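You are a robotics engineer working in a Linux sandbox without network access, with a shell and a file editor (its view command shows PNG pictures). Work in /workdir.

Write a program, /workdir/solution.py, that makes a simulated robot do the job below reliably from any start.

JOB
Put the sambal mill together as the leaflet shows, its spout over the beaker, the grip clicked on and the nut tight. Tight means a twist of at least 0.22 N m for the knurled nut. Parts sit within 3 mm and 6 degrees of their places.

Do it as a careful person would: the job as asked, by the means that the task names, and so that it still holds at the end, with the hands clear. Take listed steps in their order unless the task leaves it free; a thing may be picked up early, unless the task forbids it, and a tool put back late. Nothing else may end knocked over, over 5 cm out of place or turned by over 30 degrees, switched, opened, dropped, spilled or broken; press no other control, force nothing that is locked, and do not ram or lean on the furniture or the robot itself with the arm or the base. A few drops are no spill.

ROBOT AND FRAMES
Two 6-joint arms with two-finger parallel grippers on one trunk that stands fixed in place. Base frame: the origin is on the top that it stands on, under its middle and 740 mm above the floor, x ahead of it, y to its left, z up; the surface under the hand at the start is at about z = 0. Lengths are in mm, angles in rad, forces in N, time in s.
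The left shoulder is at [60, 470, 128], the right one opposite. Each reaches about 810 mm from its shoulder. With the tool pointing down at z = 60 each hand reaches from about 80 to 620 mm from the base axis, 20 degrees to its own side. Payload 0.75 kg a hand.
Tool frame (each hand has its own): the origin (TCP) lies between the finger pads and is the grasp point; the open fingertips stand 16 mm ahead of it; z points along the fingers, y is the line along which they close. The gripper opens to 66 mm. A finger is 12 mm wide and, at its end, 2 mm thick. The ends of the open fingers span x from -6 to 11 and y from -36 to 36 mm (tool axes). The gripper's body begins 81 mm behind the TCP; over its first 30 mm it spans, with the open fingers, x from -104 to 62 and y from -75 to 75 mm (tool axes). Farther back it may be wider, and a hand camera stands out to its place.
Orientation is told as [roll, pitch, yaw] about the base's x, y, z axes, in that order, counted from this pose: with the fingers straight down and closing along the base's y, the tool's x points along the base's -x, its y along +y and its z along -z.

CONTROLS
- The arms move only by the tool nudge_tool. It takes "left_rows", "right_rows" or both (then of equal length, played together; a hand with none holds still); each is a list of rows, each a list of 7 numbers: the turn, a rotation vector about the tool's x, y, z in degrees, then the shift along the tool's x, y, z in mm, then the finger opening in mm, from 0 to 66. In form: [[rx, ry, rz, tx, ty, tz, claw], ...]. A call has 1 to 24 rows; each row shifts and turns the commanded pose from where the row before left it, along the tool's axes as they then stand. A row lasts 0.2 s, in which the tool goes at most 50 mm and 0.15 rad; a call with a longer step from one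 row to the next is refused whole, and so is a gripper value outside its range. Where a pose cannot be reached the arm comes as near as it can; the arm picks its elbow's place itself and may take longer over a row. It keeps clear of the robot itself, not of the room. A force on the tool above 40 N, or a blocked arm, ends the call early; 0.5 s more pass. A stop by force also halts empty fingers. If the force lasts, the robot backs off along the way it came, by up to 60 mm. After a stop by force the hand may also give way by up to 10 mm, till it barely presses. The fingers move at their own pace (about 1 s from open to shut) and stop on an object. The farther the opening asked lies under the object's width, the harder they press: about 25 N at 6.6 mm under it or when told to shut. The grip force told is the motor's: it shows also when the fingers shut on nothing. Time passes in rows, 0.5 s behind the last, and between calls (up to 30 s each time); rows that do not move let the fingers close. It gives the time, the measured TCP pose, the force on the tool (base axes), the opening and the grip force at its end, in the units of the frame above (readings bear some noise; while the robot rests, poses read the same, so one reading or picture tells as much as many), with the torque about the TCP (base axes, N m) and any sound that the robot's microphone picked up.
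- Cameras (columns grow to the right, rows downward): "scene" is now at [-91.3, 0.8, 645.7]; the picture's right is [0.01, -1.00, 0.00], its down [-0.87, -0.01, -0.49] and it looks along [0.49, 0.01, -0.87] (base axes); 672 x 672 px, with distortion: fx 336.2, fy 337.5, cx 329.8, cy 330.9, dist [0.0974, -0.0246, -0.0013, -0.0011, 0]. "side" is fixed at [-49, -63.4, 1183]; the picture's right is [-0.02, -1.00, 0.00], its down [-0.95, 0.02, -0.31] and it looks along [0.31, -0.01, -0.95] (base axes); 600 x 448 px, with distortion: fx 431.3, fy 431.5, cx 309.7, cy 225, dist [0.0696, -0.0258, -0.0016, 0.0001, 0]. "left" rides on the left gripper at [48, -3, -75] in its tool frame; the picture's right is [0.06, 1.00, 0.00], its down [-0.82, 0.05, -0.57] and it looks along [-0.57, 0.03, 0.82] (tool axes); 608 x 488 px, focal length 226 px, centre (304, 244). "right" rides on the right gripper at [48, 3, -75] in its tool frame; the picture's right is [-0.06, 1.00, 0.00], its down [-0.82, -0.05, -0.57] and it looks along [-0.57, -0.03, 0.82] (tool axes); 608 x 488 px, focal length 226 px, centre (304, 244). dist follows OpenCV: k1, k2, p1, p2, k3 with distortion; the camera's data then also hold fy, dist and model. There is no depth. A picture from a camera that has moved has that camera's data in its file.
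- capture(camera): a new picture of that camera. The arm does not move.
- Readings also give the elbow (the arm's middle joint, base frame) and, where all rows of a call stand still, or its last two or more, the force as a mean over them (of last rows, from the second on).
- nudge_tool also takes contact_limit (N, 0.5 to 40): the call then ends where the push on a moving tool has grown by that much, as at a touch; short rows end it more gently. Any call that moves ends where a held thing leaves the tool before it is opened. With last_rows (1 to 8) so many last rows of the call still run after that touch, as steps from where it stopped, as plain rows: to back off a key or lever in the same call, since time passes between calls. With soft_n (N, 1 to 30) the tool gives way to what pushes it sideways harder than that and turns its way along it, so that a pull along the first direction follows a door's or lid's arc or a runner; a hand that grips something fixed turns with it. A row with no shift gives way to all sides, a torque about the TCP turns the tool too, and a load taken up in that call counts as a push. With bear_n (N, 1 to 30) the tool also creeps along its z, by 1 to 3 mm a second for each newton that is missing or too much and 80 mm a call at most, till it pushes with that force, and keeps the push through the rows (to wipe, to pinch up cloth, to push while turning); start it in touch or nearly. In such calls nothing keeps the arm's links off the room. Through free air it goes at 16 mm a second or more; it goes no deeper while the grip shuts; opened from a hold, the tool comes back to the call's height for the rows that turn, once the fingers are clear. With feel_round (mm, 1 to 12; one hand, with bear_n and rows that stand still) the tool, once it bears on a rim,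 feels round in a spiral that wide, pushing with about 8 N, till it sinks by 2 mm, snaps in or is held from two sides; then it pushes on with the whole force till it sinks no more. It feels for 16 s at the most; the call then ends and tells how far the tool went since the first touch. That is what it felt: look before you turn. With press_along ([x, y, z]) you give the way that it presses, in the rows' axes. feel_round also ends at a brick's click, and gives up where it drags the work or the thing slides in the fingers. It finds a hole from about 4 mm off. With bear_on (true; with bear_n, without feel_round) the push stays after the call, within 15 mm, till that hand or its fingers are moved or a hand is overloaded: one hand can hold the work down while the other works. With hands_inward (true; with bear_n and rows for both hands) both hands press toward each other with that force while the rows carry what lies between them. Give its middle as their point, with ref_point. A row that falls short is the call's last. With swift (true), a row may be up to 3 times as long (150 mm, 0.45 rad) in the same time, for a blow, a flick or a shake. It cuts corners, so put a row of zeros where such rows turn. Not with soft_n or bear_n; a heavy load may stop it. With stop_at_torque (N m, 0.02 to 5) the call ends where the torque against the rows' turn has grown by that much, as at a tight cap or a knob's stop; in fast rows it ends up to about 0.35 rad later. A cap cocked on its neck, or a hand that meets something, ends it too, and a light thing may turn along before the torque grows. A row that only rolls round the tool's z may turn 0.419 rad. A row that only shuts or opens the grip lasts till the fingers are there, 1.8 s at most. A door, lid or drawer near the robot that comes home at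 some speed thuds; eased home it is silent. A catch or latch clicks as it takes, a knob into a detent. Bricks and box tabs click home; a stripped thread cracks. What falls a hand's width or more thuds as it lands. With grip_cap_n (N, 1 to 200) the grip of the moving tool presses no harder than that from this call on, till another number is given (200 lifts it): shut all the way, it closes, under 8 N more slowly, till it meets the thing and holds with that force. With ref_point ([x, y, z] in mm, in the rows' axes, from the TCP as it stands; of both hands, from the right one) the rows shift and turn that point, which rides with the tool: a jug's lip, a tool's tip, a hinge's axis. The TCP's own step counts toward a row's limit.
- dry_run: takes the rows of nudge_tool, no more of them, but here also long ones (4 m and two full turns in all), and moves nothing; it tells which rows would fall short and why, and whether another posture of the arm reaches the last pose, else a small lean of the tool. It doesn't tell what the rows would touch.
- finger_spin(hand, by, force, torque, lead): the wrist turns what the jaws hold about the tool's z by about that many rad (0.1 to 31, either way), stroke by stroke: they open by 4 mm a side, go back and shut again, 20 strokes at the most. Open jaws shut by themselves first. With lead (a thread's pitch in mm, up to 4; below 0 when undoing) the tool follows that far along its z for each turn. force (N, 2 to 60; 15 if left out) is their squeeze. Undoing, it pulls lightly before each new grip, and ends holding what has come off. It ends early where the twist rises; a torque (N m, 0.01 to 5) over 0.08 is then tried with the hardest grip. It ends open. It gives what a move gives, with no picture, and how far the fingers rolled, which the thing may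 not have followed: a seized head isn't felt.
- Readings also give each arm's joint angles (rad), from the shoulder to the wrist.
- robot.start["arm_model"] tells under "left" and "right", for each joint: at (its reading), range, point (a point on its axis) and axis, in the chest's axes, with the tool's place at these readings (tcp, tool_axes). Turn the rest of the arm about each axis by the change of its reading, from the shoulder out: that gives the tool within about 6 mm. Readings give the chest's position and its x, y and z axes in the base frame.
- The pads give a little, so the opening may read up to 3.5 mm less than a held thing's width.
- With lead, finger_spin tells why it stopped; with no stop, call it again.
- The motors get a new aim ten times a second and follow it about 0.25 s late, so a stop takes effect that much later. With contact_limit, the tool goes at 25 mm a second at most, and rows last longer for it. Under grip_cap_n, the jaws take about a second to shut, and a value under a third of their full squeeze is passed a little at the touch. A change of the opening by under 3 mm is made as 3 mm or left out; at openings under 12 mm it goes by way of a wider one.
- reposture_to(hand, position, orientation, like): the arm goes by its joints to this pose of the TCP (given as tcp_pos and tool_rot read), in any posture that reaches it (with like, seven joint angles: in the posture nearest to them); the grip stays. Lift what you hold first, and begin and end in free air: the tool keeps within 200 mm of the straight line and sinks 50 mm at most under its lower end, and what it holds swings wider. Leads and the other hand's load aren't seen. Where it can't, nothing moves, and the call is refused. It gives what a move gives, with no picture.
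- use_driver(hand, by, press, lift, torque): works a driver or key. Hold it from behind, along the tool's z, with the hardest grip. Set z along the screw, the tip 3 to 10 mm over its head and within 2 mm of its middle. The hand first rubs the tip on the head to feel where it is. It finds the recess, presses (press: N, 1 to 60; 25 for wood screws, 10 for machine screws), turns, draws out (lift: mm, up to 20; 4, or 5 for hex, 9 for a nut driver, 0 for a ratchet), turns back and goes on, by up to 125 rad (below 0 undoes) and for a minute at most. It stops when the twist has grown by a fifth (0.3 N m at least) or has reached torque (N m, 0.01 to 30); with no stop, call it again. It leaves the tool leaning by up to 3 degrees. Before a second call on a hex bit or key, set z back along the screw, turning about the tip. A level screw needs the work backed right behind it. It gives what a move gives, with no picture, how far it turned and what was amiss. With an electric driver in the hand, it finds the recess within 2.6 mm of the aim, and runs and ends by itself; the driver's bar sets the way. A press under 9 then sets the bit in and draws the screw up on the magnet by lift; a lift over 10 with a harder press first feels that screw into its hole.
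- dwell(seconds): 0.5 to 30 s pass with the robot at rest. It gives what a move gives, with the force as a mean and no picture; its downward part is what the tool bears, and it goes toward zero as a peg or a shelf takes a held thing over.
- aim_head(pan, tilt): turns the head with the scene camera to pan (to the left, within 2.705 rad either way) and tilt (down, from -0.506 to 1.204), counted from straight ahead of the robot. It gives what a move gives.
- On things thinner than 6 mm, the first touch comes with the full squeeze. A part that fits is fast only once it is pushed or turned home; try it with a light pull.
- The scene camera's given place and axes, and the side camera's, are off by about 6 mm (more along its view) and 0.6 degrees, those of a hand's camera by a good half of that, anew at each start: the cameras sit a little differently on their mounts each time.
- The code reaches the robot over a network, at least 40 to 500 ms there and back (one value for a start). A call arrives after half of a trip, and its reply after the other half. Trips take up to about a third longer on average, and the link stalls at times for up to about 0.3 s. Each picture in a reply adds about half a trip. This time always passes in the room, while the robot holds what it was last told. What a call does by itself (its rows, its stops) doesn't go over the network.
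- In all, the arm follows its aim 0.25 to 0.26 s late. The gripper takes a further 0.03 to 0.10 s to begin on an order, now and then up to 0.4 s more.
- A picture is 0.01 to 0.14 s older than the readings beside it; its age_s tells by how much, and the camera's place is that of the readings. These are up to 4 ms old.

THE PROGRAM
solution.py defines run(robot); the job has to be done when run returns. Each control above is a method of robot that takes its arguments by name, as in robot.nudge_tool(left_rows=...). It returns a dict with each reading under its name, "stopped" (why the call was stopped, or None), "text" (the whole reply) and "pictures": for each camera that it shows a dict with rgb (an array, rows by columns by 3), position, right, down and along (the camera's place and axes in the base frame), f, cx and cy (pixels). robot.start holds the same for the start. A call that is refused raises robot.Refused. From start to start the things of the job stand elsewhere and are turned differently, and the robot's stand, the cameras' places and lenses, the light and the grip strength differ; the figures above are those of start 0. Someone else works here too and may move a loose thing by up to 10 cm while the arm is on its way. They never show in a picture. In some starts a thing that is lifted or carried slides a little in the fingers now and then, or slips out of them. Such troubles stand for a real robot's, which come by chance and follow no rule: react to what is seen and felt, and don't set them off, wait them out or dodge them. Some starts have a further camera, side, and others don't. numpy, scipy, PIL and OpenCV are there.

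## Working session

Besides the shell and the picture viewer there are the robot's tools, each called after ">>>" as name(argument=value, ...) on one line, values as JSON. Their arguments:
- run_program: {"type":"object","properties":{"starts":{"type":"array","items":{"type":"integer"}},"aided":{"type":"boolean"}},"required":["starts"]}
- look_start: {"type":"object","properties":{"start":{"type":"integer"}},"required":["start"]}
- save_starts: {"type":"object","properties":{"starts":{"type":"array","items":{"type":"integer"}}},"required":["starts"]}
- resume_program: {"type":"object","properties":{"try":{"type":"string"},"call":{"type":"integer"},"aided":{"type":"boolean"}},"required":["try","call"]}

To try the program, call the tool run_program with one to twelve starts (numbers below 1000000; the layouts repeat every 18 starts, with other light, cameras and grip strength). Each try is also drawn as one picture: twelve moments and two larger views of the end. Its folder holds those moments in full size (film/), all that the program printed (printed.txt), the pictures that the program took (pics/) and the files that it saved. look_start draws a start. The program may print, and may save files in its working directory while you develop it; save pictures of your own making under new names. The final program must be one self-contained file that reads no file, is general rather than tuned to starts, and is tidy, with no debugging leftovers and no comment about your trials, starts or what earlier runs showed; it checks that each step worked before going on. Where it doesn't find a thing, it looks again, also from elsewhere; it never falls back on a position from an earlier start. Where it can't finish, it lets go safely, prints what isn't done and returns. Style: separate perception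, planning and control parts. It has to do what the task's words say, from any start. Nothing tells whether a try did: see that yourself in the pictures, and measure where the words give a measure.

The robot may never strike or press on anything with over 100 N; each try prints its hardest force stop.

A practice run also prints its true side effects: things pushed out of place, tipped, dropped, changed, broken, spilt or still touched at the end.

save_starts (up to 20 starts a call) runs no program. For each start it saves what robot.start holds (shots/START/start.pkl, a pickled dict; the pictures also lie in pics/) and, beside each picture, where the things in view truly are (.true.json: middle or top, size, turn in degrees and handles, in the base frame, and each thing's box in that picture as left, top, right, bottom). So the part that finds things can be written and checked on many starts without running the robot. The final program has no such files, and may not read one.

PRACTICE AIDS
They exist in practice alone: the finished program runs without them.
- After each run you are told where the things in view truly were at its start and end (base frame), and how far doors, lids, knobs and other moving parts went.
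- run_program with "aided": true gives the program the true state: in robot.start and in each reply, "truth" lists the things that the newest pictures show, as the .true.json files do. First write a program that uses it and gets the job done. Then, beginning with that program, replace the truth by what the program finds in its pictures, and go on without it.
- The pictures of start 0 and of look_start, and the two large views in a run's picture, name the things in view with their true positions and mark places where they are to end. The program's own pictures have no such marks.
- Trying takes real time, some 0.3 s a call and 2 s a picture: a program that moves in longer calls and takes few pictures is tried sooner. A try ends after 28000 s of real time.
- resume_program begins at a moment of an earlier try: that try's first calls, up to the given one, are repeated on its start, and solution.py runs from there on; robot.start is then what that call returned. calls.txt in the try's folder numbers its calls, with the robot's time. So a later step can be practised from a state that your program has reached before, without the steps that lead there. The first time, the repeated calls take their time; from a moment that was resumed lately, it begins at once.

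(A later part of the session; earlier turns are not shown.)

View /workdir/v/scenes0.png

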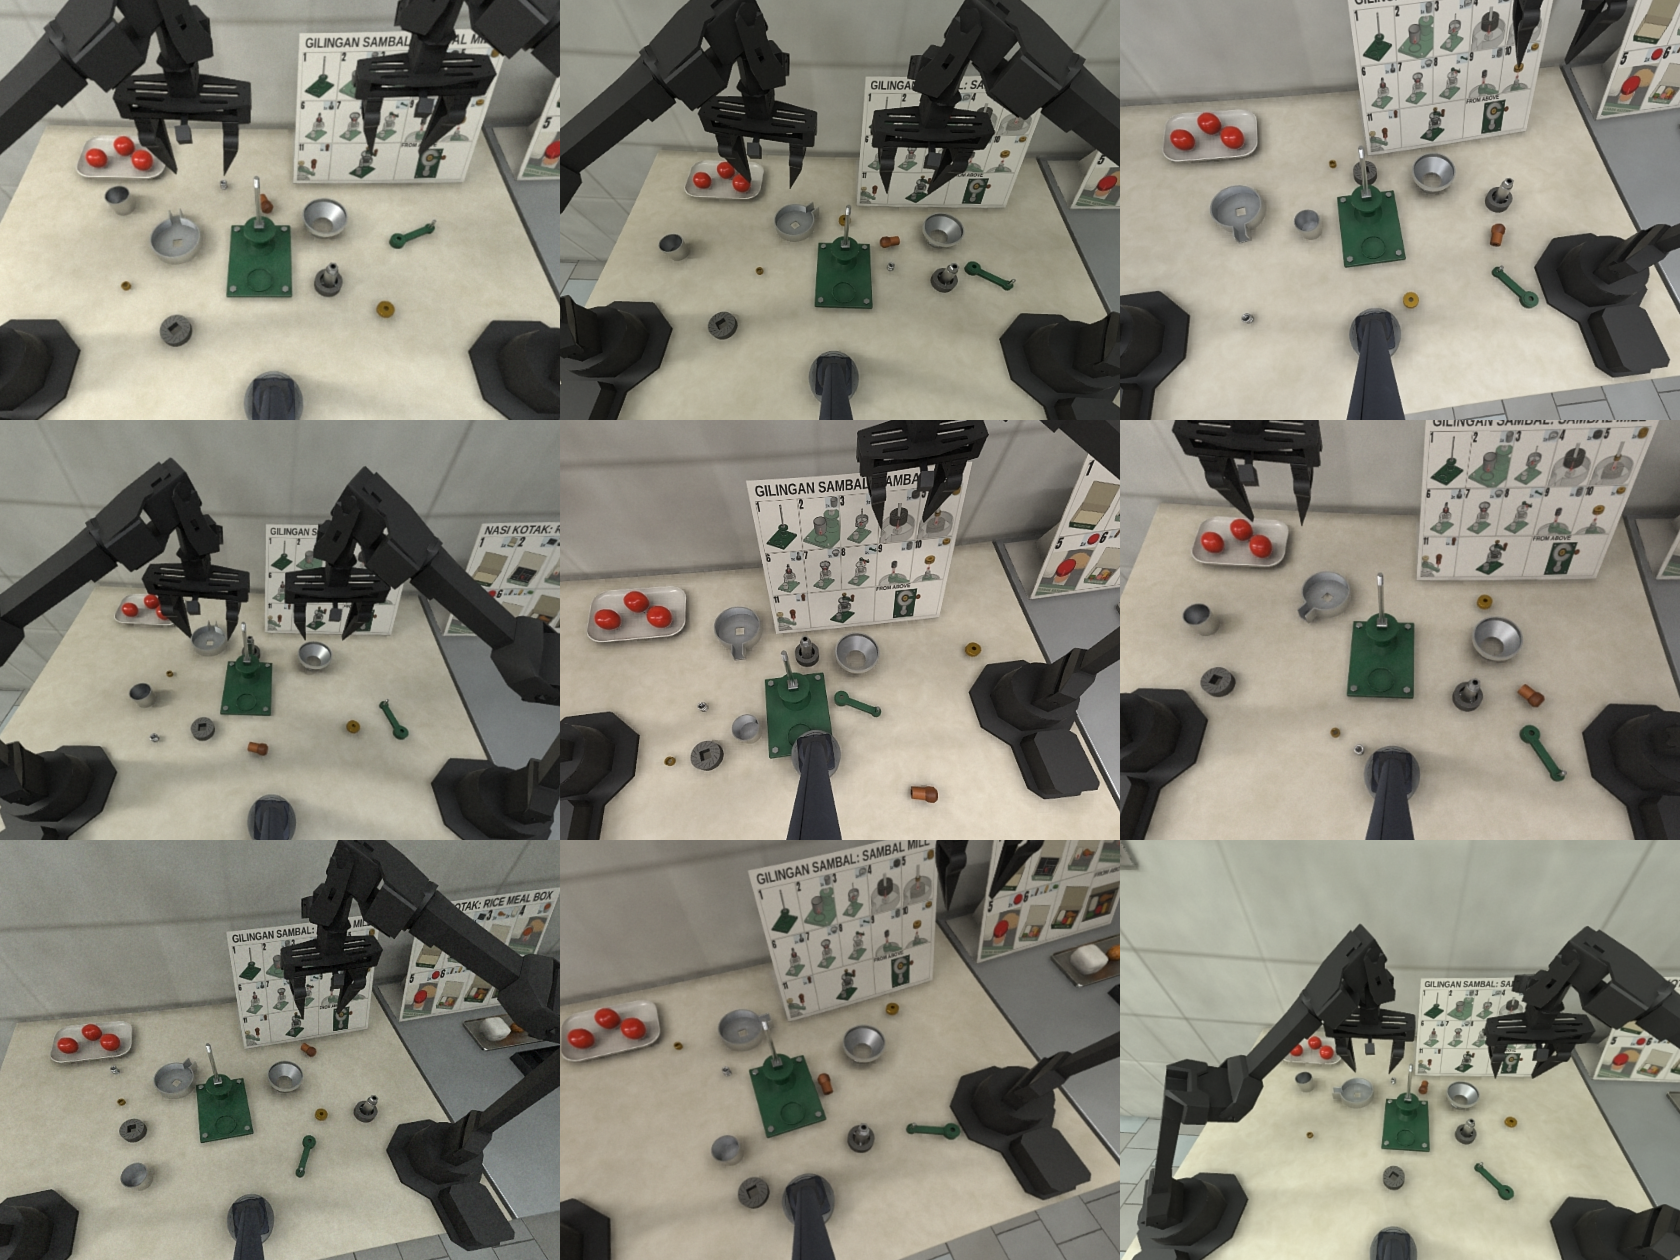

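View /workdir/v/scenes1.png

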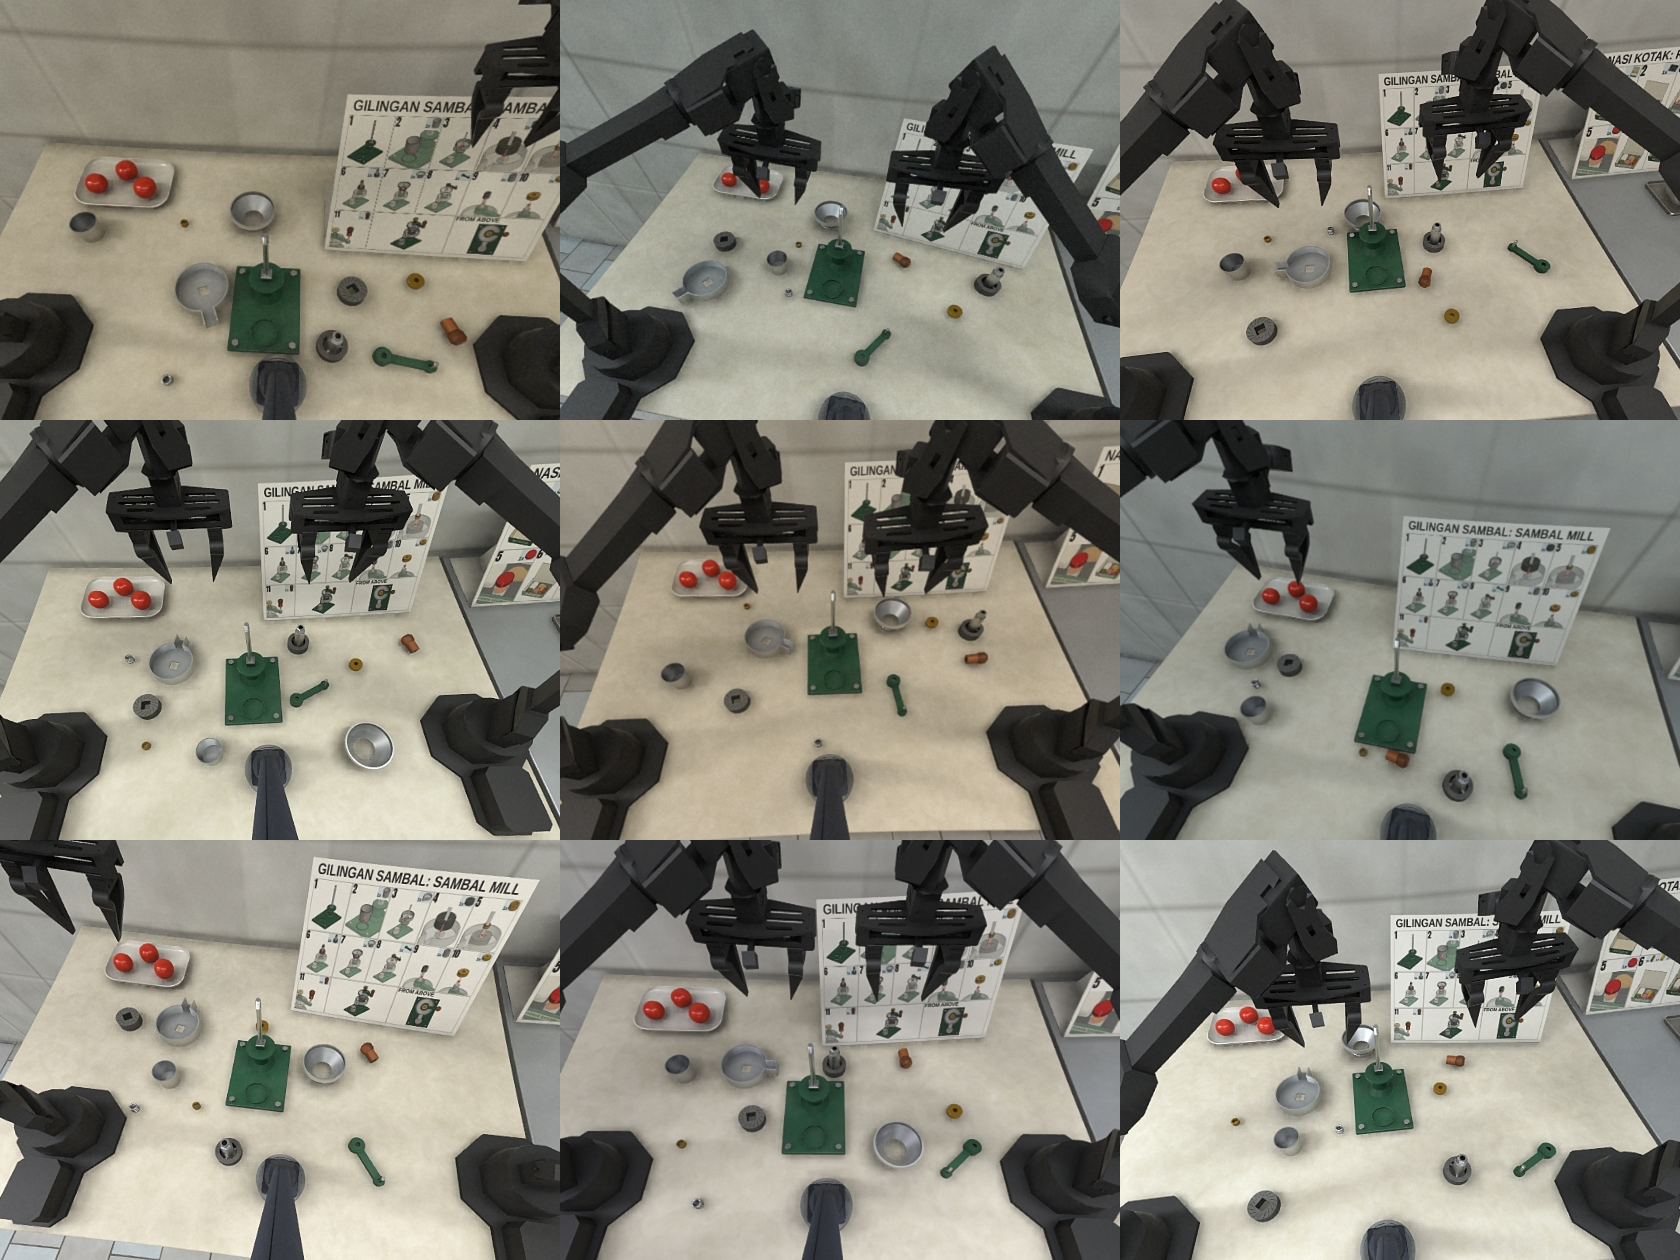

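>>> look_start(start=5)

```text
time_s: 0.0
left_tcp_pos: [307.8, 175.3, 310.5]
left_tool_rot: [0.016, 0.014, -0.003]
left_contact_force: [0.1, 0.3, -0.8]
left_torque: [0.01, -0.06, 0.0]
left_gripper_width: 66.0
left_grip_force: 0.0
left_joint angles: [0.871, 0.154, 0.0, 1.096, 0.002, 1.915, 0.867]
left_elbow: [127.0, 390.0, 414.9]
right_tcp_pos: [300.7, -469.8, 324.7]
right_tool_rot: [0.0, 0.014, 0.007]
right_contact_force: [-0.8, -0.2, 0.0]
right_torque: [0.01, 0.01, -0.04]
right_gripper_width: 66.0
right_grip_force: 0.0
right_joint angles: [0.002, -0.333, 0.0, 1.587, 0.0, 1.902, -0.007]
right_elbow: [17.9, -469.8, 431.1]
chest position: [0.2, -0.0, 127.8]
chest axes: [[1.0, 0.0, 0.0], [0.0, 1.0, 0.0], [0.0, 0.0, 1.0]]
head pan, tilt: [0.03, 1.162]
pictures: runs/002_start5/pics/000_scene.png, runs/002_start5/pics/000_right.png, runs/002_start5/pics/000_left.png, runs/002_start5/pics/000_side.png
```

```bash
cd /workdir; python3 -c "
import pickle, numpy as np
for i in range(18):
    d=pickle.load(open(f'shots/{i}/start.pkl','rb'))
    p=d['pictures']['scene']
    print(i,d['left_tcp_pos'],d['right_tcp_pos'],np.round(d['left_tool_rot'],2),np.round(d['right_tool_rot'],2),p['position'],p['f'],d['head pan, tilt'],list(d['pictures']),d['arm_model']['left']['point'][1],d['chest position'], d['pictures']['left']['f'])
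"
```

```text
0 [271.3, 101.1, 311.1] [309.2, -171.0, 311.3] [ 0.02  0.01 -0.  ] [-0.01  0.01  0.  ] [-91.3   0.8 645.7] 336.2 [0.01, 1.059] ['scene', 'right', 'left', 'side'] [60.0, 470.0, 0.0] [-0.2, -0.1, 128.1] 226.1
1 [266.8, 111.5, 310.6] [263.2, -119.5, 310.6] [ 0.02  0.01 -0.  ] [-0.02  0.01  0.01] [-92.7   1.8 644.3] 281.7 [0.028, 1.079] ['scene', 'right', 'left', 'side'] [60.0, 470.0, 0.0] [-0.1, 0.1, 128.0] 226.1
2 [300.1, 470.8, 330.3] [302.9, -289.0, 335.6] [-0.    0.02  0.  ] [-0.01  0.01  0.  ] [-101.6   -8.2  637.3] 305.7 [-0.14, 1.189] ['scene', 'right', 'left', 'side'] [60.0, 470.0, 0.0] [-0.0, 0.1, 128.1] 226.1
3 [264.3, 117.8, 310.8] [274.3, -89.2, 310.3] [ 0.02  0.01 -0.  ] [-0.02  0.01  0.01] [-86.4   2.6 650.7] 263.0 [0.035, 0.988] ['scene', 'right', 'left', 'side'] [60.0, 470.0, 0.0] [-0.0, 0.1, 127.9] 226.1
4 [396.4, 471.3, 303.3] [300.2, -187.3, 311.6] [0.   0.02 0.  ] [-0.01  0.01  0.  ] [-101.9   -7.9  637.2] 287.6 [-0.134, 1.192] ['scene', 'right', 'left', 'side'] [60.0, 470.0, 0.0] [-0.1, 0.1, 128.0] 226.1
5 [307.8, 175.3, 310.5] [300.7, -469.8, 324.7] [ 0.02  0.01 -0.  ] [0.   0.01 0.01] [-98.9   1.7 639. ] 330.7 [0.03, 1.162] ['scene', 'right', 'left', 'side'] [60.0, 470.0, 0.0] [0.2, -0.0, 127.8] 226.1
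6 [300.2, 470.1, 324.3] [297.5, -191.7, 311.7] [ 0.    0.02 -0.  ] [-0.01  0.01  0.  ] [-91.4 -14.1 646.9] 263.2 [-0.202, 1.042] ['scene', 'right', 'left', 'side'] [60.0, 470.0, 0.0] [0.1, 0.1, 128.0] 226.1
7 [300.4, 469.5, 343.9] [292.8, -358.9, 349.7] [ 0.    0.02 -0.  ] [-0.01  0.02  0.  ] [-100.6  -19.5  640.2] 298.0 [-0.316, 1.143] ['scene', 'right', 'left', 'side'] [60.0, 470.0, 0.0] [0.0, -0.1, 127.9] 226.1
8 [282.3, 65.1, 310.5] [282.1, -213.2, 311.5] [ 0.02  0.01 -0.  ] [-0.01  0.01  0.  ] [-83.7   4.9 654.1] 251.9 [0.065, 0.942] ['scene', 'right', 'left', 'side'] [60.0, 470.0, 0.0] [-0.1, -0.0, 128.1] 226.1
9 [300.2, 469.7, 324.1] [302.1, -289.5, 313.0] [ 0.    0.02 -0.  ] [-0.01  0.01  0.  ] [-94.4   2.8 642.8] 325.9 [0.042, 1.101] ['scene', 'right', 'left', 'side'] [60.0, 470.0, 0.0] [0.1, -0.1, 128.0] 226.1
10 [297.1, 192.8, 311.0] [280.4, -67.6, 310.2] [ 0.02  0.01 -0.  ] [-0.02  0.01  0.01] [-85.8  15.  653.1] 282.4 [0.201, 0.956] ['scene', 'right', 'left', 'side'] [60.0, 470.0, 0.0] [-0.1, 0.1, 128.2] 226.1
11 [275.0, 91.4, 310.4] [309.2, -171.5, 311.4] [ 0.02  0.01 -0.  ] [-0.01  0.01  0.  ] [-88.1  -7.7 649.2] 293.7 [-0.106, 1.009] ['scene', 'right', 'left', 'side'] [60.0, 470.0, 0.0] [0.0, -0.2, 128.0] 226.1
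12 [269.4, 105.4, 310.7] [264.3, -115.6, 310.5] [ 0.02  0.01 -0.  ] [-0.02  0.01  0.01] [-97.7  -3.  640. ] 272.6 [-0.049, 1.145] ['scene', 'right', 'left', 'side'] [60.0, 470.0, 0.0] [-0.0, 0.3, 127.8] 226.1
13 [277.9, 80.6, 310.3] [255.0, -136.3, 311.4] [ 0.02  0.01 -0.  ] [-0.02  0.01  0.  ] [-95.4  -2.1 641.9] 278.3 [-0.031, 1.115] ['scene', 'right', 'left', 'side'] [60.0, 470.0, 0.0] [-0.1, 0.0, 128.0] 226.1
14 [307.2, 285.2, 312.4] [300.2, -469.1, 324.2] [ 0.01  0.01 -0.  ] [-0.    0.02  0.01] [-89.5  15.3 649. ] 300.0 [0.215, 1.011] ['scene', 'right', 'left', 'side'] [60.0, 470.0, 0.0] [-0.0, 0.0, 128.0] 226.1
15 [279.2, 312.5, 336.4] [300.1, -469.3, 323.8] [0.01 0.02 0.  ] [-0.    0.02  0.01] [-100.4    8.   638.3] 292.0 [0.134, 1.173] ['scene', 'right', 'left', 'side'] [60.0, 470.0, 0.0] [-0.0, 0.0, 128.1] 226.1
16 [273.9, 94.1, 310.4] [269.0, -104.8, 311.0] [ 0.02  0.01 -0.  ] [-0.02  0.01  0.  ] [-96.4   0.  641. ] 305.9 [0.0, 1.129] ['scene', 'right', 'left', 'side'] [60.0, 470.0, 0.0] [-0.2, -0.1, 128.1] 226.1
17 [279.2, 75.3, 310.5] [285.3, -209.0, 312.0] [ 0.02  0.01 -0.01] [-0.01  0.01  0.  ] [-88.2  -8.7 649.2] 305.3 [-0.12, 1.009] ['scene', 'right', 'left', 'side'] [60.0, 470.0, 0.0] [0.0, -0.1, 127.8] 226.1
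```

View /workdir/runs/002_start5/pics/000_scene.png

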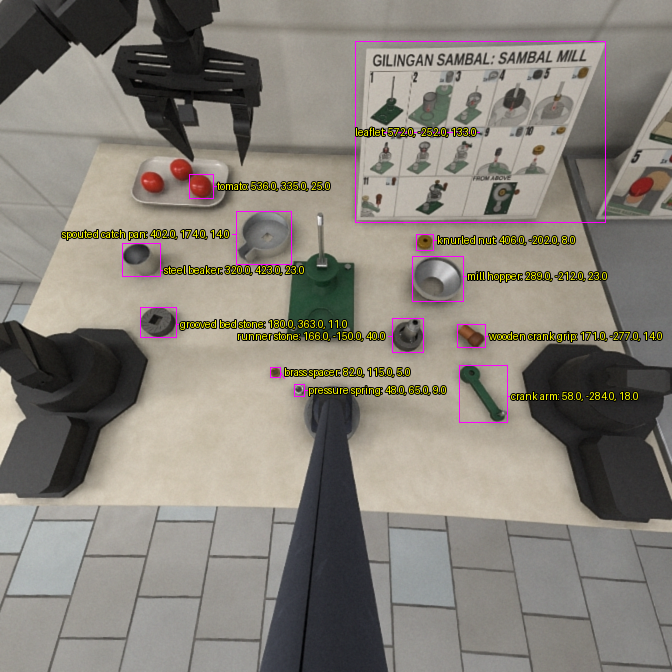

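```bash
mkdir -p /workdir/dev; cd /workdir; cat > dev/lib0.py <<'EOF'
import numpy as np, pickle, time, os, sys
from scipy.spatial.transform import Rotation as Rot
R0 = np.diag([-1., 1., -1.])
def rpy2R(r): return Rot.from_euler('xyz', r).as_matrix() @ R0
def Rz(a): return Rot.from_euler('z', a, degrees=True).as_matrix()
def Ry(a): return Rot.from_euler('y', a, degrees=True).as_matrix()
def Rx(a): return Rot.from_euler('x', a, degrees=True).as_matrix()
def down(yaw=0, pitch=0): return Rz(yaw) @ Ry(-pitch) @ R0
class Arm:
    def __init__(s, robot, side):
        s.r = robot; s.side = side; s.last = robot.start
        s.p, s.R = s.meas(); s.claw = 66
    def meas(s):
        return np.array(s.last[s.side+'_tcp_pos']), rpy2R(s.last[s.side+'_tool_rot'])
    def rows(s, p, R, claw, step=40, rstep=0.13):
        dv = Rot.from_matrix(s.R.T @ R).as_rotvec()
        n = int(max(1, np.ceil(np.linalg.norm(p-s.p)/step), np.ceil(np.linalg.norm(dv)/rstep)))
        out = []; Rc = s.R
        for i in range(n):
            out.append(list(np.degrees(dv/n)) + list(Rc.T @ ((p-s.p)/n)) + [claw])
            Rc = Rc @ Rot.from_rotvec(dv/n).as_matrix()
        return [[float(x) for x in r] for r in out]
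    def go(s, p, R=None, claw=None, step=40, rstep=0.13, **kw):
        p = np.array(p, float); R = s.R if R is None else R
        if claw is not None: s.claw = claw
        rows = s.rows(p, R, s.claw, step, rstep)
        for i in range(0, len(rows), 24):
            s.last = s.r.nudge_tool(**{s.side+'_rows': rows[i:i+24]}, **kw)
        s.p, s.R = p, R
        pm, Rm = s.meas()
        print(s.side, 'go', np.round(p), 'err', np.round(pm-p, 1), np.round(np.degrees(Rot.from_matrix(Rm @ R.T).as_rotvec()), 1), 'F', s.last[s.side+'_contact_force'], s.last['stopped'], list(s.last.get('pictures', {})), s.last['time_s'])
        return s.last
EOF
cat dev/lib0.py > solution.py; cat >> solution.py <<'EOF'
def run(robot):
    print(os.getcwd(), sys.version, os.path.exists('/workdir/dev'), os.cpu_count())
    a = Arm(robot, 'right')
    r = a.go(a.p + [0, 0, 0.0])
    print(r['text']); print(r.keys())
    lf = [t for t in robot.start['truth'] if t['name'] == 'leaflet'] if isinstance(robot.start['truth'], list) else None
    print(robot.start['truth'])
    for z, x in ((270, 495), (190, 465), (110, 435)):
        for y in ((-100, -180, -260, -340, -420) if z != 190 else (-420, -340, -260, -180, -100)):
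            a.go([x, y, z-45], down(0, 30))
            r = robot.capture(camera='right')
    print(r['text'])
    print(robot.dry_run(right_rows=[[0,0,0,-600,0,0,66]]))
EOF
```

```text
(no output)
```

>>> run_program(starts=[0], aided=true)

```text
start 0: the program ran to its end; ended at 22 s after 32 calls; force stops 0; side effects: none; picture: runs/003_start0/film.png
truly, at the start (base frame, mm): steel beaker middle [452.0, 362.0, 23.0], turned 81.0 degrees; spouted catch pan middle [360.0, 222.0, 14.0], turned 98.0 degrees; grooved bed stone middle [136.0, 192.0, 11.0], turned 44.0 degrees; brass spacer middle [237.0, 312.0, 5.0], turned 137.0 degrees; runner stone middle [242.0, -116.0, 40.0], turned -6.0 degrees; mill hopper middle [394.0, -116.0, 23.0], turned 91.0 degrees; crank arm middle [367.0, -318.0, 18.0], turned -66.0 degrees; pressure spring middle [522.0, 126.0, 9.0], turned -74.0 degrees; knurled nut middle [182.0, -227.0, 8.0], turned -113.0 degrees; wooden crank grip middle [456.0, 21.0, 14.0], turned 23.0 degrees; leaflet middle [625.0, -262.0, 133.0], turned -91.0 degrees
truly, at the end (base frame, mm): steel beaker middle [452.0, 362.0, 23.0], turned 81.0 degrees; spouted catch pan middle [360.0, 222.0, 14.0], turned 98.0 degrees; grooved bed stone middle [136.0, 192.0, 11.0], turned 44.0 degrees; brass spacer middle [237.0, 312.0, 5.0], turned 137.0 degrees; runner stone middle [242.0, -116.0, 40.0], turned -6.0 degrees; mill hopper middle [384.0, -179.0, 23.0], turned 65.0 degrees; crank arm middle [367.0, -318.0, 18.0], turned -66.0 degrees; pressure spring middle [522.0, 126.0, 9.0], turned -74.0 degrees; knurled nut middle [182.0, -227.0, 8.0], turned -113.0 degrees; wooden crank grip middle [456.0, 21.0, 14.0], turned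 23.0 degrees; leaflet middle [625.0, -262.0, 133.0], turned -91.0 degrees; leaflet middle [625.0, -805.0, 133.0], turned -90.0 degrees; paper rice parcel middle [416.0, -845.0, 24.0], turned -90.0 degrees
[6.0, 7.3, -2.1] None [] 17.7
right go [ 435. -260.   65.] err [ 1.4  2.6 -3.5] [ 0.1  0.5 -0.2] F [4.7, 5.4, -2.6] None [] 19.0
right go [ 435. -340.   65.] err [ 0.3  3.4 -4.4] [ 0.4  0.6 -0.2] F [6.3, 4.1, -2.7] None [] 20.5
right go [ 435. -420.   65.] err [-0.4  4.4 -3. ] [0.6 0.7 0.1] F [7.1, 3.0, -3.0] None [] 21.8
taken
{'stopped': None, 'text': 'right hand would fall short: row 1 (row 1: the arm is stretched; short by 292.0 mm and 0.0 rad; no clear posture reaches the last pose from here)', 'right hand would fall short': 'row 1 (row 1: the arm is stretched; short by 292.0 mm and 0.0 rad; no clear posture reaches the last pose from here)', 'truth': [{'name': 'steel beaker', 'centre': [452.0, 362.0, 23.0], 'size': [56.0, 56.0, 45.0], 'yaw': 81.0, 'tilt': 0, 'foot_top_z': [0.0, 45.0]}, {'name': 'spouted catch pan', 'centre': [360.0, 222.0, 14.0], 'size': [110.0, 135.0, 28.0], 'yaw': 98.0, 'tilt': 0, 'foot_top_z': [0.0, 28.0]}, {'name': 'grooved bed stone', 'centre': [136.0, 192.0, 11.0], 'size': [58.0, 58.0, 22.0], 'yaw': 44.0, 'tilt': 0, 'foot_top_z': [0.0, 22.0]}, {'name': 'brass spacer', 'centre': [237.0, 312.0, 5.0], 'size': [18.0, 18.0, 10.0], 'yaw': 137.0, 'tilt': 0, 'foot_top_z': [0.0, 10.0]}, {'name': 'runner stone', 'centre': [242.0, -116.0, 40.0], 'size': [58.0, 58.0, 80.0], 'yaw': -6.0, 'tilt': 0, 'foot_top_z': [0.0, 80.0]}, {'name': 'mill hopper', 'centre': [384.0, -179.0, 23.0], 'size': [102.0, 102.0, 46.0], 'yaw': 65.0, 'tilt': 0, 'foot_top_z': [0.0, 46.0]}, {'name': 'crank arm', 'centre': [367.0, -318.0, 18.0], 'size': [113.0, 34.0, 35.0], 'yaw': -66.0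, 'tilt': 0, 'foot_top_z': [0.0, 35.0]}, {'name': 'pressure spring', 'centre': [522.0, 126.0, 9.0], 'size': [19.0, 19.0, 18.0], 'yaw': -74.0, 'tilt': 0, 'foot_top_z': [0.0, 18.0]}, {'name': 'knurled nut', 'centre': [182.0, -227.0, 8.0], 'size': [34.0, 34.0, 15.0], 'yaw': -113.0, 'tilt': 0, 'foot_top_z': [0.0, 15.0]}, {'name': 'wooden crank grip', 'centre': [456.0, 21.0, 14.0], 'size': [30.0, 30.0, 48.0], 'yaw': 23.0, 'tilt': 84, 'foot_top_z': [-3.0, 32.0]}, {'name': 'leaflet', 'centre': [625.0, -262.0, 133.0], 'size': [420.0, 193.0, 265.0], 'yaw': -91.0, 'tilt': 0, 'foot_top_z': [0.0, 265.0]}, {'name': 'leaflet', 'centre': [625.0, -805.0, 133.0], 'size': [420.0, 193.0, 265.0], 'yaw': -90.0, 'tilt': 0, 'foot_top_z': [0.0, 265.0]}, {'name': 'paper rice parcel', 'centre': [416.0, -845.0, 24.0], 'size': [54.0, 75.0, 40.0], 'yaw': -90.0, 'tilt': 0, 'foot_top_z': [4.0, 44.0]}], 'pictures': {}}
```

```bash
cd /workdir; ls runs/003_start0 runs/003_start0/pics | head -60; cut -c1-260 runs/003_start0/printed.txt | head -48; head -5 runs/003_start0/calls.txt | cut -c1-300
```

```text
runs/003_start0:
calls.txt
film
film.png
pics
printed.txt
solution.py

runs/003_start0/pics:
000_left.json
000_left.png
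000_right.json
000_right.png
000_scene.json
000_scene.png
000_side.json
000_side.png
003_right.json
003_right.png
005_right.json
005_right.png
008_right.json
008_right.png
010_right.json
010_right.png
012_right.json
012_right.png
014_right.json
014_right.png
017_right.json
017_right.png
019_right.json
019_right.png
021_right.json
021_right.png
023_right.json
023_right.png
026_right.json
026_right.png
028_right.json
028_right.png
030_right.json
030_right.png
032_right.json
032_right.png
035_right.json
035_right.png
/workdir/runs/003_start0 3.13.15 (main, Aug  5 2026, 12:25:43) [GCC 15.3.0] True 2
right go [ 309. -171.  311.] err [ 0.4  0.5 -0.2] [ 0.2 -0.1 -0. ] F [4.2, 4.3, 5.2] None [] 0.9
time_s: 0.9
left_tcp_pos: [271.3, 101.1, 311.1]
left_tool_rot: [0.017, 0.011, -0.003]
left_contact_force: [0.2, -1.1, 0.5]
left_mean force: [0.59, -0.5, 0.55]
left_torque: [-0.06, -0.07, -0.01]
left_gripper_width: 65.9
left_grip_force: 0.0
left_joint angles: [1.051, 0.328, 0.0, 0.838, 0.0, 1.995, 1.045]
left_elbow: [136.2, 337.0, 393.1]
right_tcp_pos: [309.6, -170.5, 311.1]
right_tool_rot: [-0.011, 0.009, 0.005]
right_contact_force: [4.2, 4.3, 5.2]
right_mean force: [4.08, 4.84, 4.97]
right_torque: [-0.02, 0.11, 0.06]
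right_gripper_width: 65.9
right_grip_force: 0.0
right_joint angles: [0.876, 0.168, 0.0, 1.073, 0.0, 1.915, 0.871]
right_elbow: [129.8, -386.2, 414.0]
right joints allow a turn about the tool's z of: [2.094, -3.84]
chest position: [-0.2, -0.1, 128.1]
chest axes: [[1.0, 0.0, 0.0], [0.0, 1.0, 0.0], [0.0, 0.0, 1.0]]
head pan, tilt: [0.01, 1.059]
dict_keys(['stopped', 'text', 'time_s', 'left_tcp_pos', 'left_tool_rot', 'left_contact_force', 'left_mean force', 'left_torque', 'left_gripper_width', 'left_grip_force', 'left_joint angles', 'left_elbow', 'right_tcp_pos', 'right_tool_rot', 'right_contact_force
[{'name': 'steel beaker', 'centre': [452.0, 362.0, 23.0], 'size': [56.0, 56.0, 45.0], 'yaw': 81.0, 'tilt': 0, 'foot_top_z': [0.0, 45.0]}, {'name': 'spouted catch pan', 'centre': [360.0, 222.0, 14.0], 'size': [110.0, 135.0, 28.0], 'yaw': 98.0, 'tilt': 0, 'foot_
right go [ 495. -100.  225.] err [-6.  -0.2 -1.8] [-0.2  0.8  0.5] F [-8.8, -9.9, -4.6] None [] 2.8
right go [ 495. -180.  225.] err [ 1.5  1.8 -7.4] [-0.1  0.8 -0.4] F [9.1, 9.0, 3.8] None [] 4.1
right go [ 495. -260.  225.] err [ 0.1  1.4 -6.8] [ 0.1  0.9 -0.3] F [8.4, 6.4, 2.4] None [] 5.4
right go [ 495. -340.  225.] err [ 0.3  1.1 -6.4] [ 0.4  0.9 -0.2] F [9.0, 3.4, 1.8] None [] 6.7
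right go [ 495. -420.  225.] err [ 0.6  0.2 -7. ] [ 0.7  1.  -0.2] F [7.6, 2.1, 1.6] None [] 8.1
right go [ 465. -420.  145.] err [ 0.2 -1.  -5.1] [ 0.8  1.  -0.1] F [8.8, -0.7, 0.2] None [] 9.6
right go [ 465. -340.  145.] err [-4.1 -0.3 -2.6] [0.8 0.5 0.3] F [-6.0, -3.0, -0.5] None [] 10.9
right go [ 465. -260.  145.] err [-3.3 -1.  -1.3] [0.4 0.5 0.3] F [-6.4, -5.0, -0.8] None [] 12.2
right go [ 465. -180.  145.] err [-2.3 -2.9 -1.9] [0.1 0.5 0.2] F [-4.4, -5.4, -1.3] None [] 13.5
right go [ 465. -100.  145.] err [-2.8 -0.9 -1.7] [-0.   0.5  0.4] F [-6.6, -8.6, -1.4] None [] 14.8
right go [ 435. -100.   65.] err [2.1 0.  5. ] [ 0.5 -0.1 -0.2] F [1.4, 0.5, 3.0] None [] 16.4
right go [ 435. -180.   65.] err [-0.3  1.6 -5.4] [ 0.   0.7 -0.5] F [6.0, 7.3, -2.1] None [] 17.7
right go [ 435. -260.   65.] err [ 1.4  2.6 -3.5] [ 0.1  0.5 -0.2] F [4.7, 5.4, -2.6] None [] 19.0
right go [ 435. -340.   65.] err [ 0.3  3.4 -4.4] [ 0.4  0.6 -0.2] F [6.3, 4.1, -2.7] None [] 20.5
right go [ 435. -420.   65.] err [-0.4  4.4 -3. ] [0.6 0.7 0.1] F [7.1, 3.0, -3.0] None [] 21.8
taken
{'stopped': None, 'text': 'right hand would fall short: row 1 (row 1: the arm is stretched; short by 292.0 mm and 0.0 rad; no clear posture reaches the last pose from here)', 'right hand would fall short': 'row 1 (row 1: the arm is stretched; short by 292.0 mm
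1 0.9 s nudge_tool
2 2.8 s nudge_tool
3 2.9 s capture
4 4.1 s nudge_tool
5 4.3 s capture
```

```bash
cd /workdir; python3 -c "
from PIL import Image
import glob
f=sorted(glob.glob('runs/003_start0/pics/0*_right.png'))[1:]
W=Image.new('RGB',(304*5,244*3))
for i,x in enumerate(f): W.paste(Image.open(x).rotate(180).resize((304,244)),((i%5)*304,(i//5)*244))
W.save('v/a.png')"
```

```text
(no output)
```

View /workdir/v/a.png

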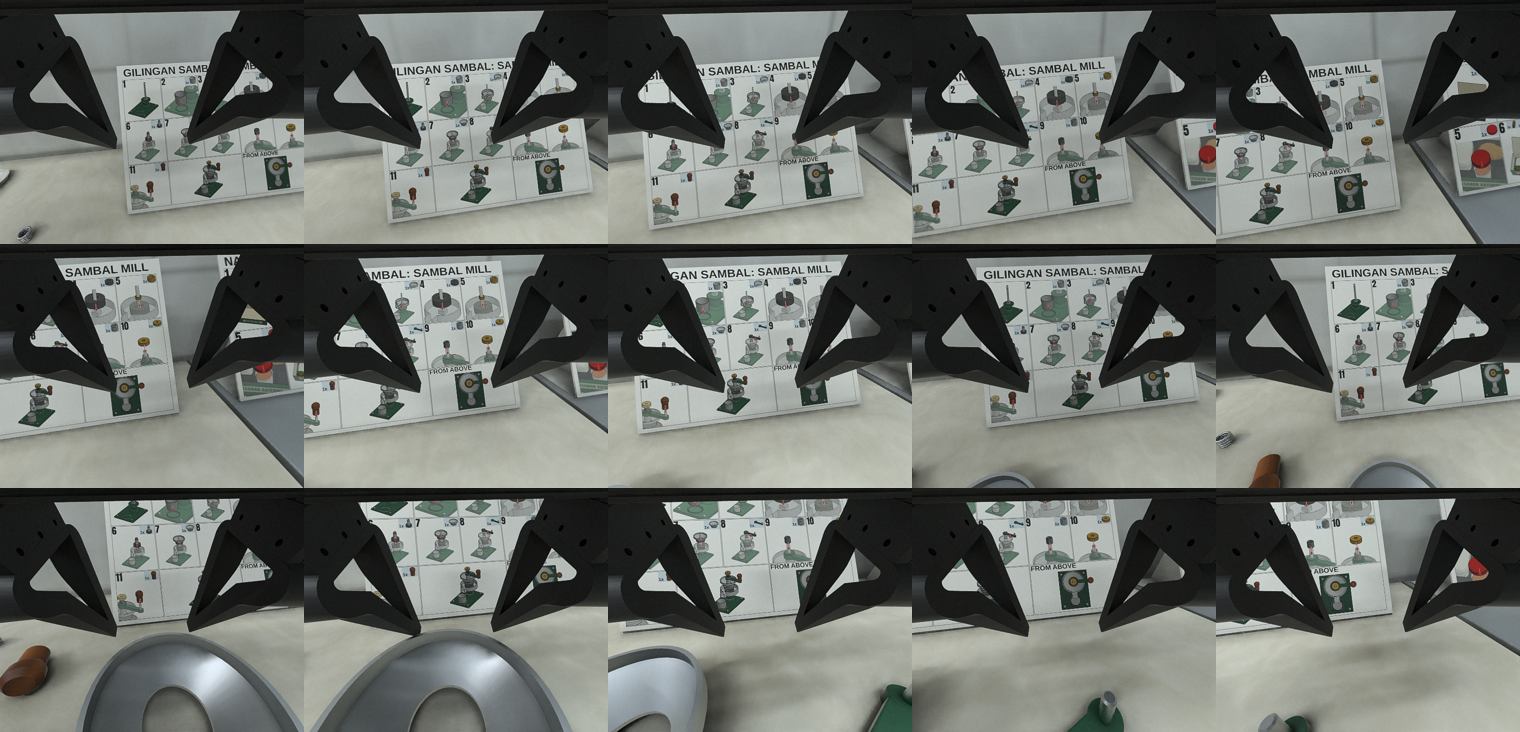

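```bash
cd /workdir; cat > dev/camlib.py <<'EOF'
import json, numpy as np, cv2
from PIL import Image
def load(path):
    d = json.load(open(path.replace('.png', '.json'))); d['rgb'] = np.array(Image.open(path).convert('RGB'))
    for k in ('position', 'right', 'down', 'along'): d[k] = np.array(d[k])
    return d
def ray(c, u, v):
    d = c['right']*(u-c['cx'])/c['f'] + c['down']*(v-c['cy'])/c['f'] + c['along']
    return d/np.linalg.norm(d)
def tri(obs):
    A = np.zeros((3, 3)); b = np.zeros(3)
    for c, u, v in obs:
        d = ray(c, u, v); M = np.eye(3)-np.outer(d, d); A += M; b += M@c['position']
    return np.linalg.solve(A, b)
EOF
python3 -c "
import sys; sys.path.insert(0,'dev')
from camlib import *
import glob
f=sorted(glob.glob('runs/003_start0/pics/0*_right.png'))[1:]
C=[load(x) for x in f]
def o(i,u,v): return (C[i],608-2*(u-(i%5)*304),488-2*(v-(i//5)*244))
print(tri([o(0,128,213),o(2,650,228),o(7,639,433),o(9,1336,420)]))
print(tri([o(3,1132,203),o(5,179,413),o(4,1399,210)]))
print(tri([o(3,1115,57),o(5,160,258),o(4,1381,60)]))
print(tri([o(0,117,67),o(9,1325,266)]))
"
```

```text
[533.19859738 -44.5291025   -0.77518332]
[ 5.43025589e+02 -4.73694168e+02  2.76555592e-01]
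[ 674.72189606 -455.19170855  272.42193917]
[667.14764465 -34.479274   267.36926871]
```

```bash
cd /workdir; cat dev/lib0.py > solution.py; cat >> solution.py <<'EOF'
def run(robot):
    a = Arm(robot, 'right')
    R = down(0, 29)
    al = R @ np.array([-0.57, -0.03, 0.82]); dn = R @ np.array([-0.82, -0.05, -0.57])
    def view(y, z):
        P = np.array([538 + 133*z/270, y, z])
        cam = P - al*128 - dn*22
        a.go(cam - R @ np.array([48, 3, -75.]), R)
        robot.capture(camera='right')
    a.go([500, -90, 280], R)
    for y in (-85, -168, -251, -334, -417): view(y, 205)
    for y in (-417, -334, -251, -168, -85): view(y-3, 125)
    for y in (-85, -220, -385): view(y-5, 55)
EOF
```

```text
(no output)
```

>>> run_program(starts=[0])

```text
start 0: the program ran to its end; ended at 22 s after 27 calls; force stops 0; side effects: none; picture: runs/004_start0/film.png
truly, at the start (base frame, mm): steel beaker middle [452.0, 362.0, 23.0], turned 81.0 degrees; spouted catch pan middle [360.0, 222.0, 14.0], turned 98.0 degrees; grooved bed stone middle [136.0, 192.0, 11.0], turned 44.0 degrees; brass spacer middle [237.0, 312.0, 5.0], turned 137.0 degrees; runner stone middle [242.0, -116.0, 40.0], turned -6.0 degrees; mill hopper middle [394.0, -116.0, 23.0], turned 91.0 degrees; crank arm middle [367.0, -318.0, 18.0], turned -66.0 degrees; pressure spring middle [522.0, 126.0, 9.0], turned -74.0 degrees; knurled nut middle [182.0, -227.0, 8.0], turned -113.0 degrees; wooden crank grip middle [456.0, 21.0, 14.0], turned 23.0 degrees; leaflet middle [625.0, -262.0, 133.0], turned -91.0 degrees
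truly, at the end (base frame, mm): steel beaker middle [452.0, 362.0, 23.0], turned 81.0 degrees; spouted catch pan middle [360.0, 222.0, 14.0], turned 98.0 degrees; grooved bed stone middle [136.0, 192.0, 11.0], turned 44.0 degrees; brass spacer middle [237.0, 312.0, 5.0], turned 137.0 degrees; runner stone middle [242.0, -116.0, 40.0], turned -6.0 degrees; mill hopper middle [394.0, -116.0, 23.0], turned 91.0 degrees; crank arm middle [367.0, -318.0, 18.0], turned -66.0 degrees; pressure spring middle [522.0, 126.0, 9.0], turned -74.0 degrees; knurled nut middle [182.0, -227.0, 8.0], turned -113.0 degrees; wooden crank grip middle [456.0, 21.0, 14.0], turned 23.0 degrees; leaflet middle [625.0, -262.0, 133.0], turned -91.0 degrees; leaflet middle [625.0, -805.0, 133.0], turned -90.0 degrees
right go [500. -90. 280.] err [-12.4  -1.4  -2.2] [-0.6  2.5  0.1] F [-3.6, -3.5, -0.4] None [] 1.9
right go [593. -83. 199.] err [-82.6  -9.9  64.8] [ 0.4  1.2 -0.3] F [-1.7, 0.1, 2.0] None [] 2.9
right go [ 593. -166.  199.] err [-79.4  -9.2  51.4] [-0.2  2.5 -0.4] F [11.3, 9.0, 5.4] None [] 4.6
right go [ 593. -249.  199.] err [-79.3  -9.1  52.7] [ 0.2  2.5 -0.3] F [9.4, 6.1, 4.0] None [] 6.1
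right go [ 593. -332.  199.] err [-80.3  -9.3  53.6] [ 0.5  2.6 -0.3] F [9.3, 4.2, 3.5] None [] 7.7
right go [ 593. -415.  199.] err [-79.6 -11.   52.9] [ 0.8  2.6 -0.1] F [10.2, 2.8, 4.1] None [] 9.2
right go [ 554. -418.  119.] err [-82.2 -12.2  55.8] [ 0.9  2.6 -0.1] F [8.8, -1.6, 1.5] None [] 10.7
right go [ 554. -335.  119.] err [-87.1 -12.7  57.5] [0.7 2.1 0.1] F [-6.8, -3.0, -1.8] None [] 12.2
right go [ 554. -252.  119.] err [-85.7 -12.8  59.7] [0.5 2.1 0. ] F [-6.7, -5.5, -2.3] None [] 13.7
right go [ 554. -169.  119.] err [-86.6 -13.7  60.1] [0.3 2.  0.2] F [-6.7, -6.7, -2.7] None [] 15.2
right go [554. -86. 119.] err [-85.6 -12.8  59.6] [-0.   2.   0.2] F [-7.1, -9.1, -2.6] None [] 16.8
right go [519. -88.  49.] err [-83.9 -11.3  54.2] [-0.6  2.4 -0.3] F [9.5, 9.8, -1.5] None [] 18.1
right go [ 519. -223.   49.] err [-85.2  -9.3  58.8] [ 0.   2.1 -0.4] F [6.7, 6.4, -1.5] None [] 19.8
right go [ 519. -388.   49.] err [-85.   -8.9  57.9] [ 0.6  2.3 -0.2] F [6.2, 2.7, -0.5] None [] 21.7
```

```bash
cd /workdir; python3 -c "
from PIL import Image
import glob
f=sorted(glob.glob('runs/004_start0/pics/0*_right.png'))[1:]
f=f[:5]+f[5:10][::-1]+f[10:]
for k,ff in enumerate((f[:6],f[6:12],f[12:])):
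  W=Image.new('RGB',(540*3,540*2 if k<2 else 540))
  for i,x in enumerate(ff): W.paste(Image.open(x).rotate(180).crop((304-108,100,304+108,316)).resize((540,540),Image.LANCZOS),((i%3)*540,(i//3)*540))
  W.save(f'v/a{k}.png')"
```

```text
(no output)
```

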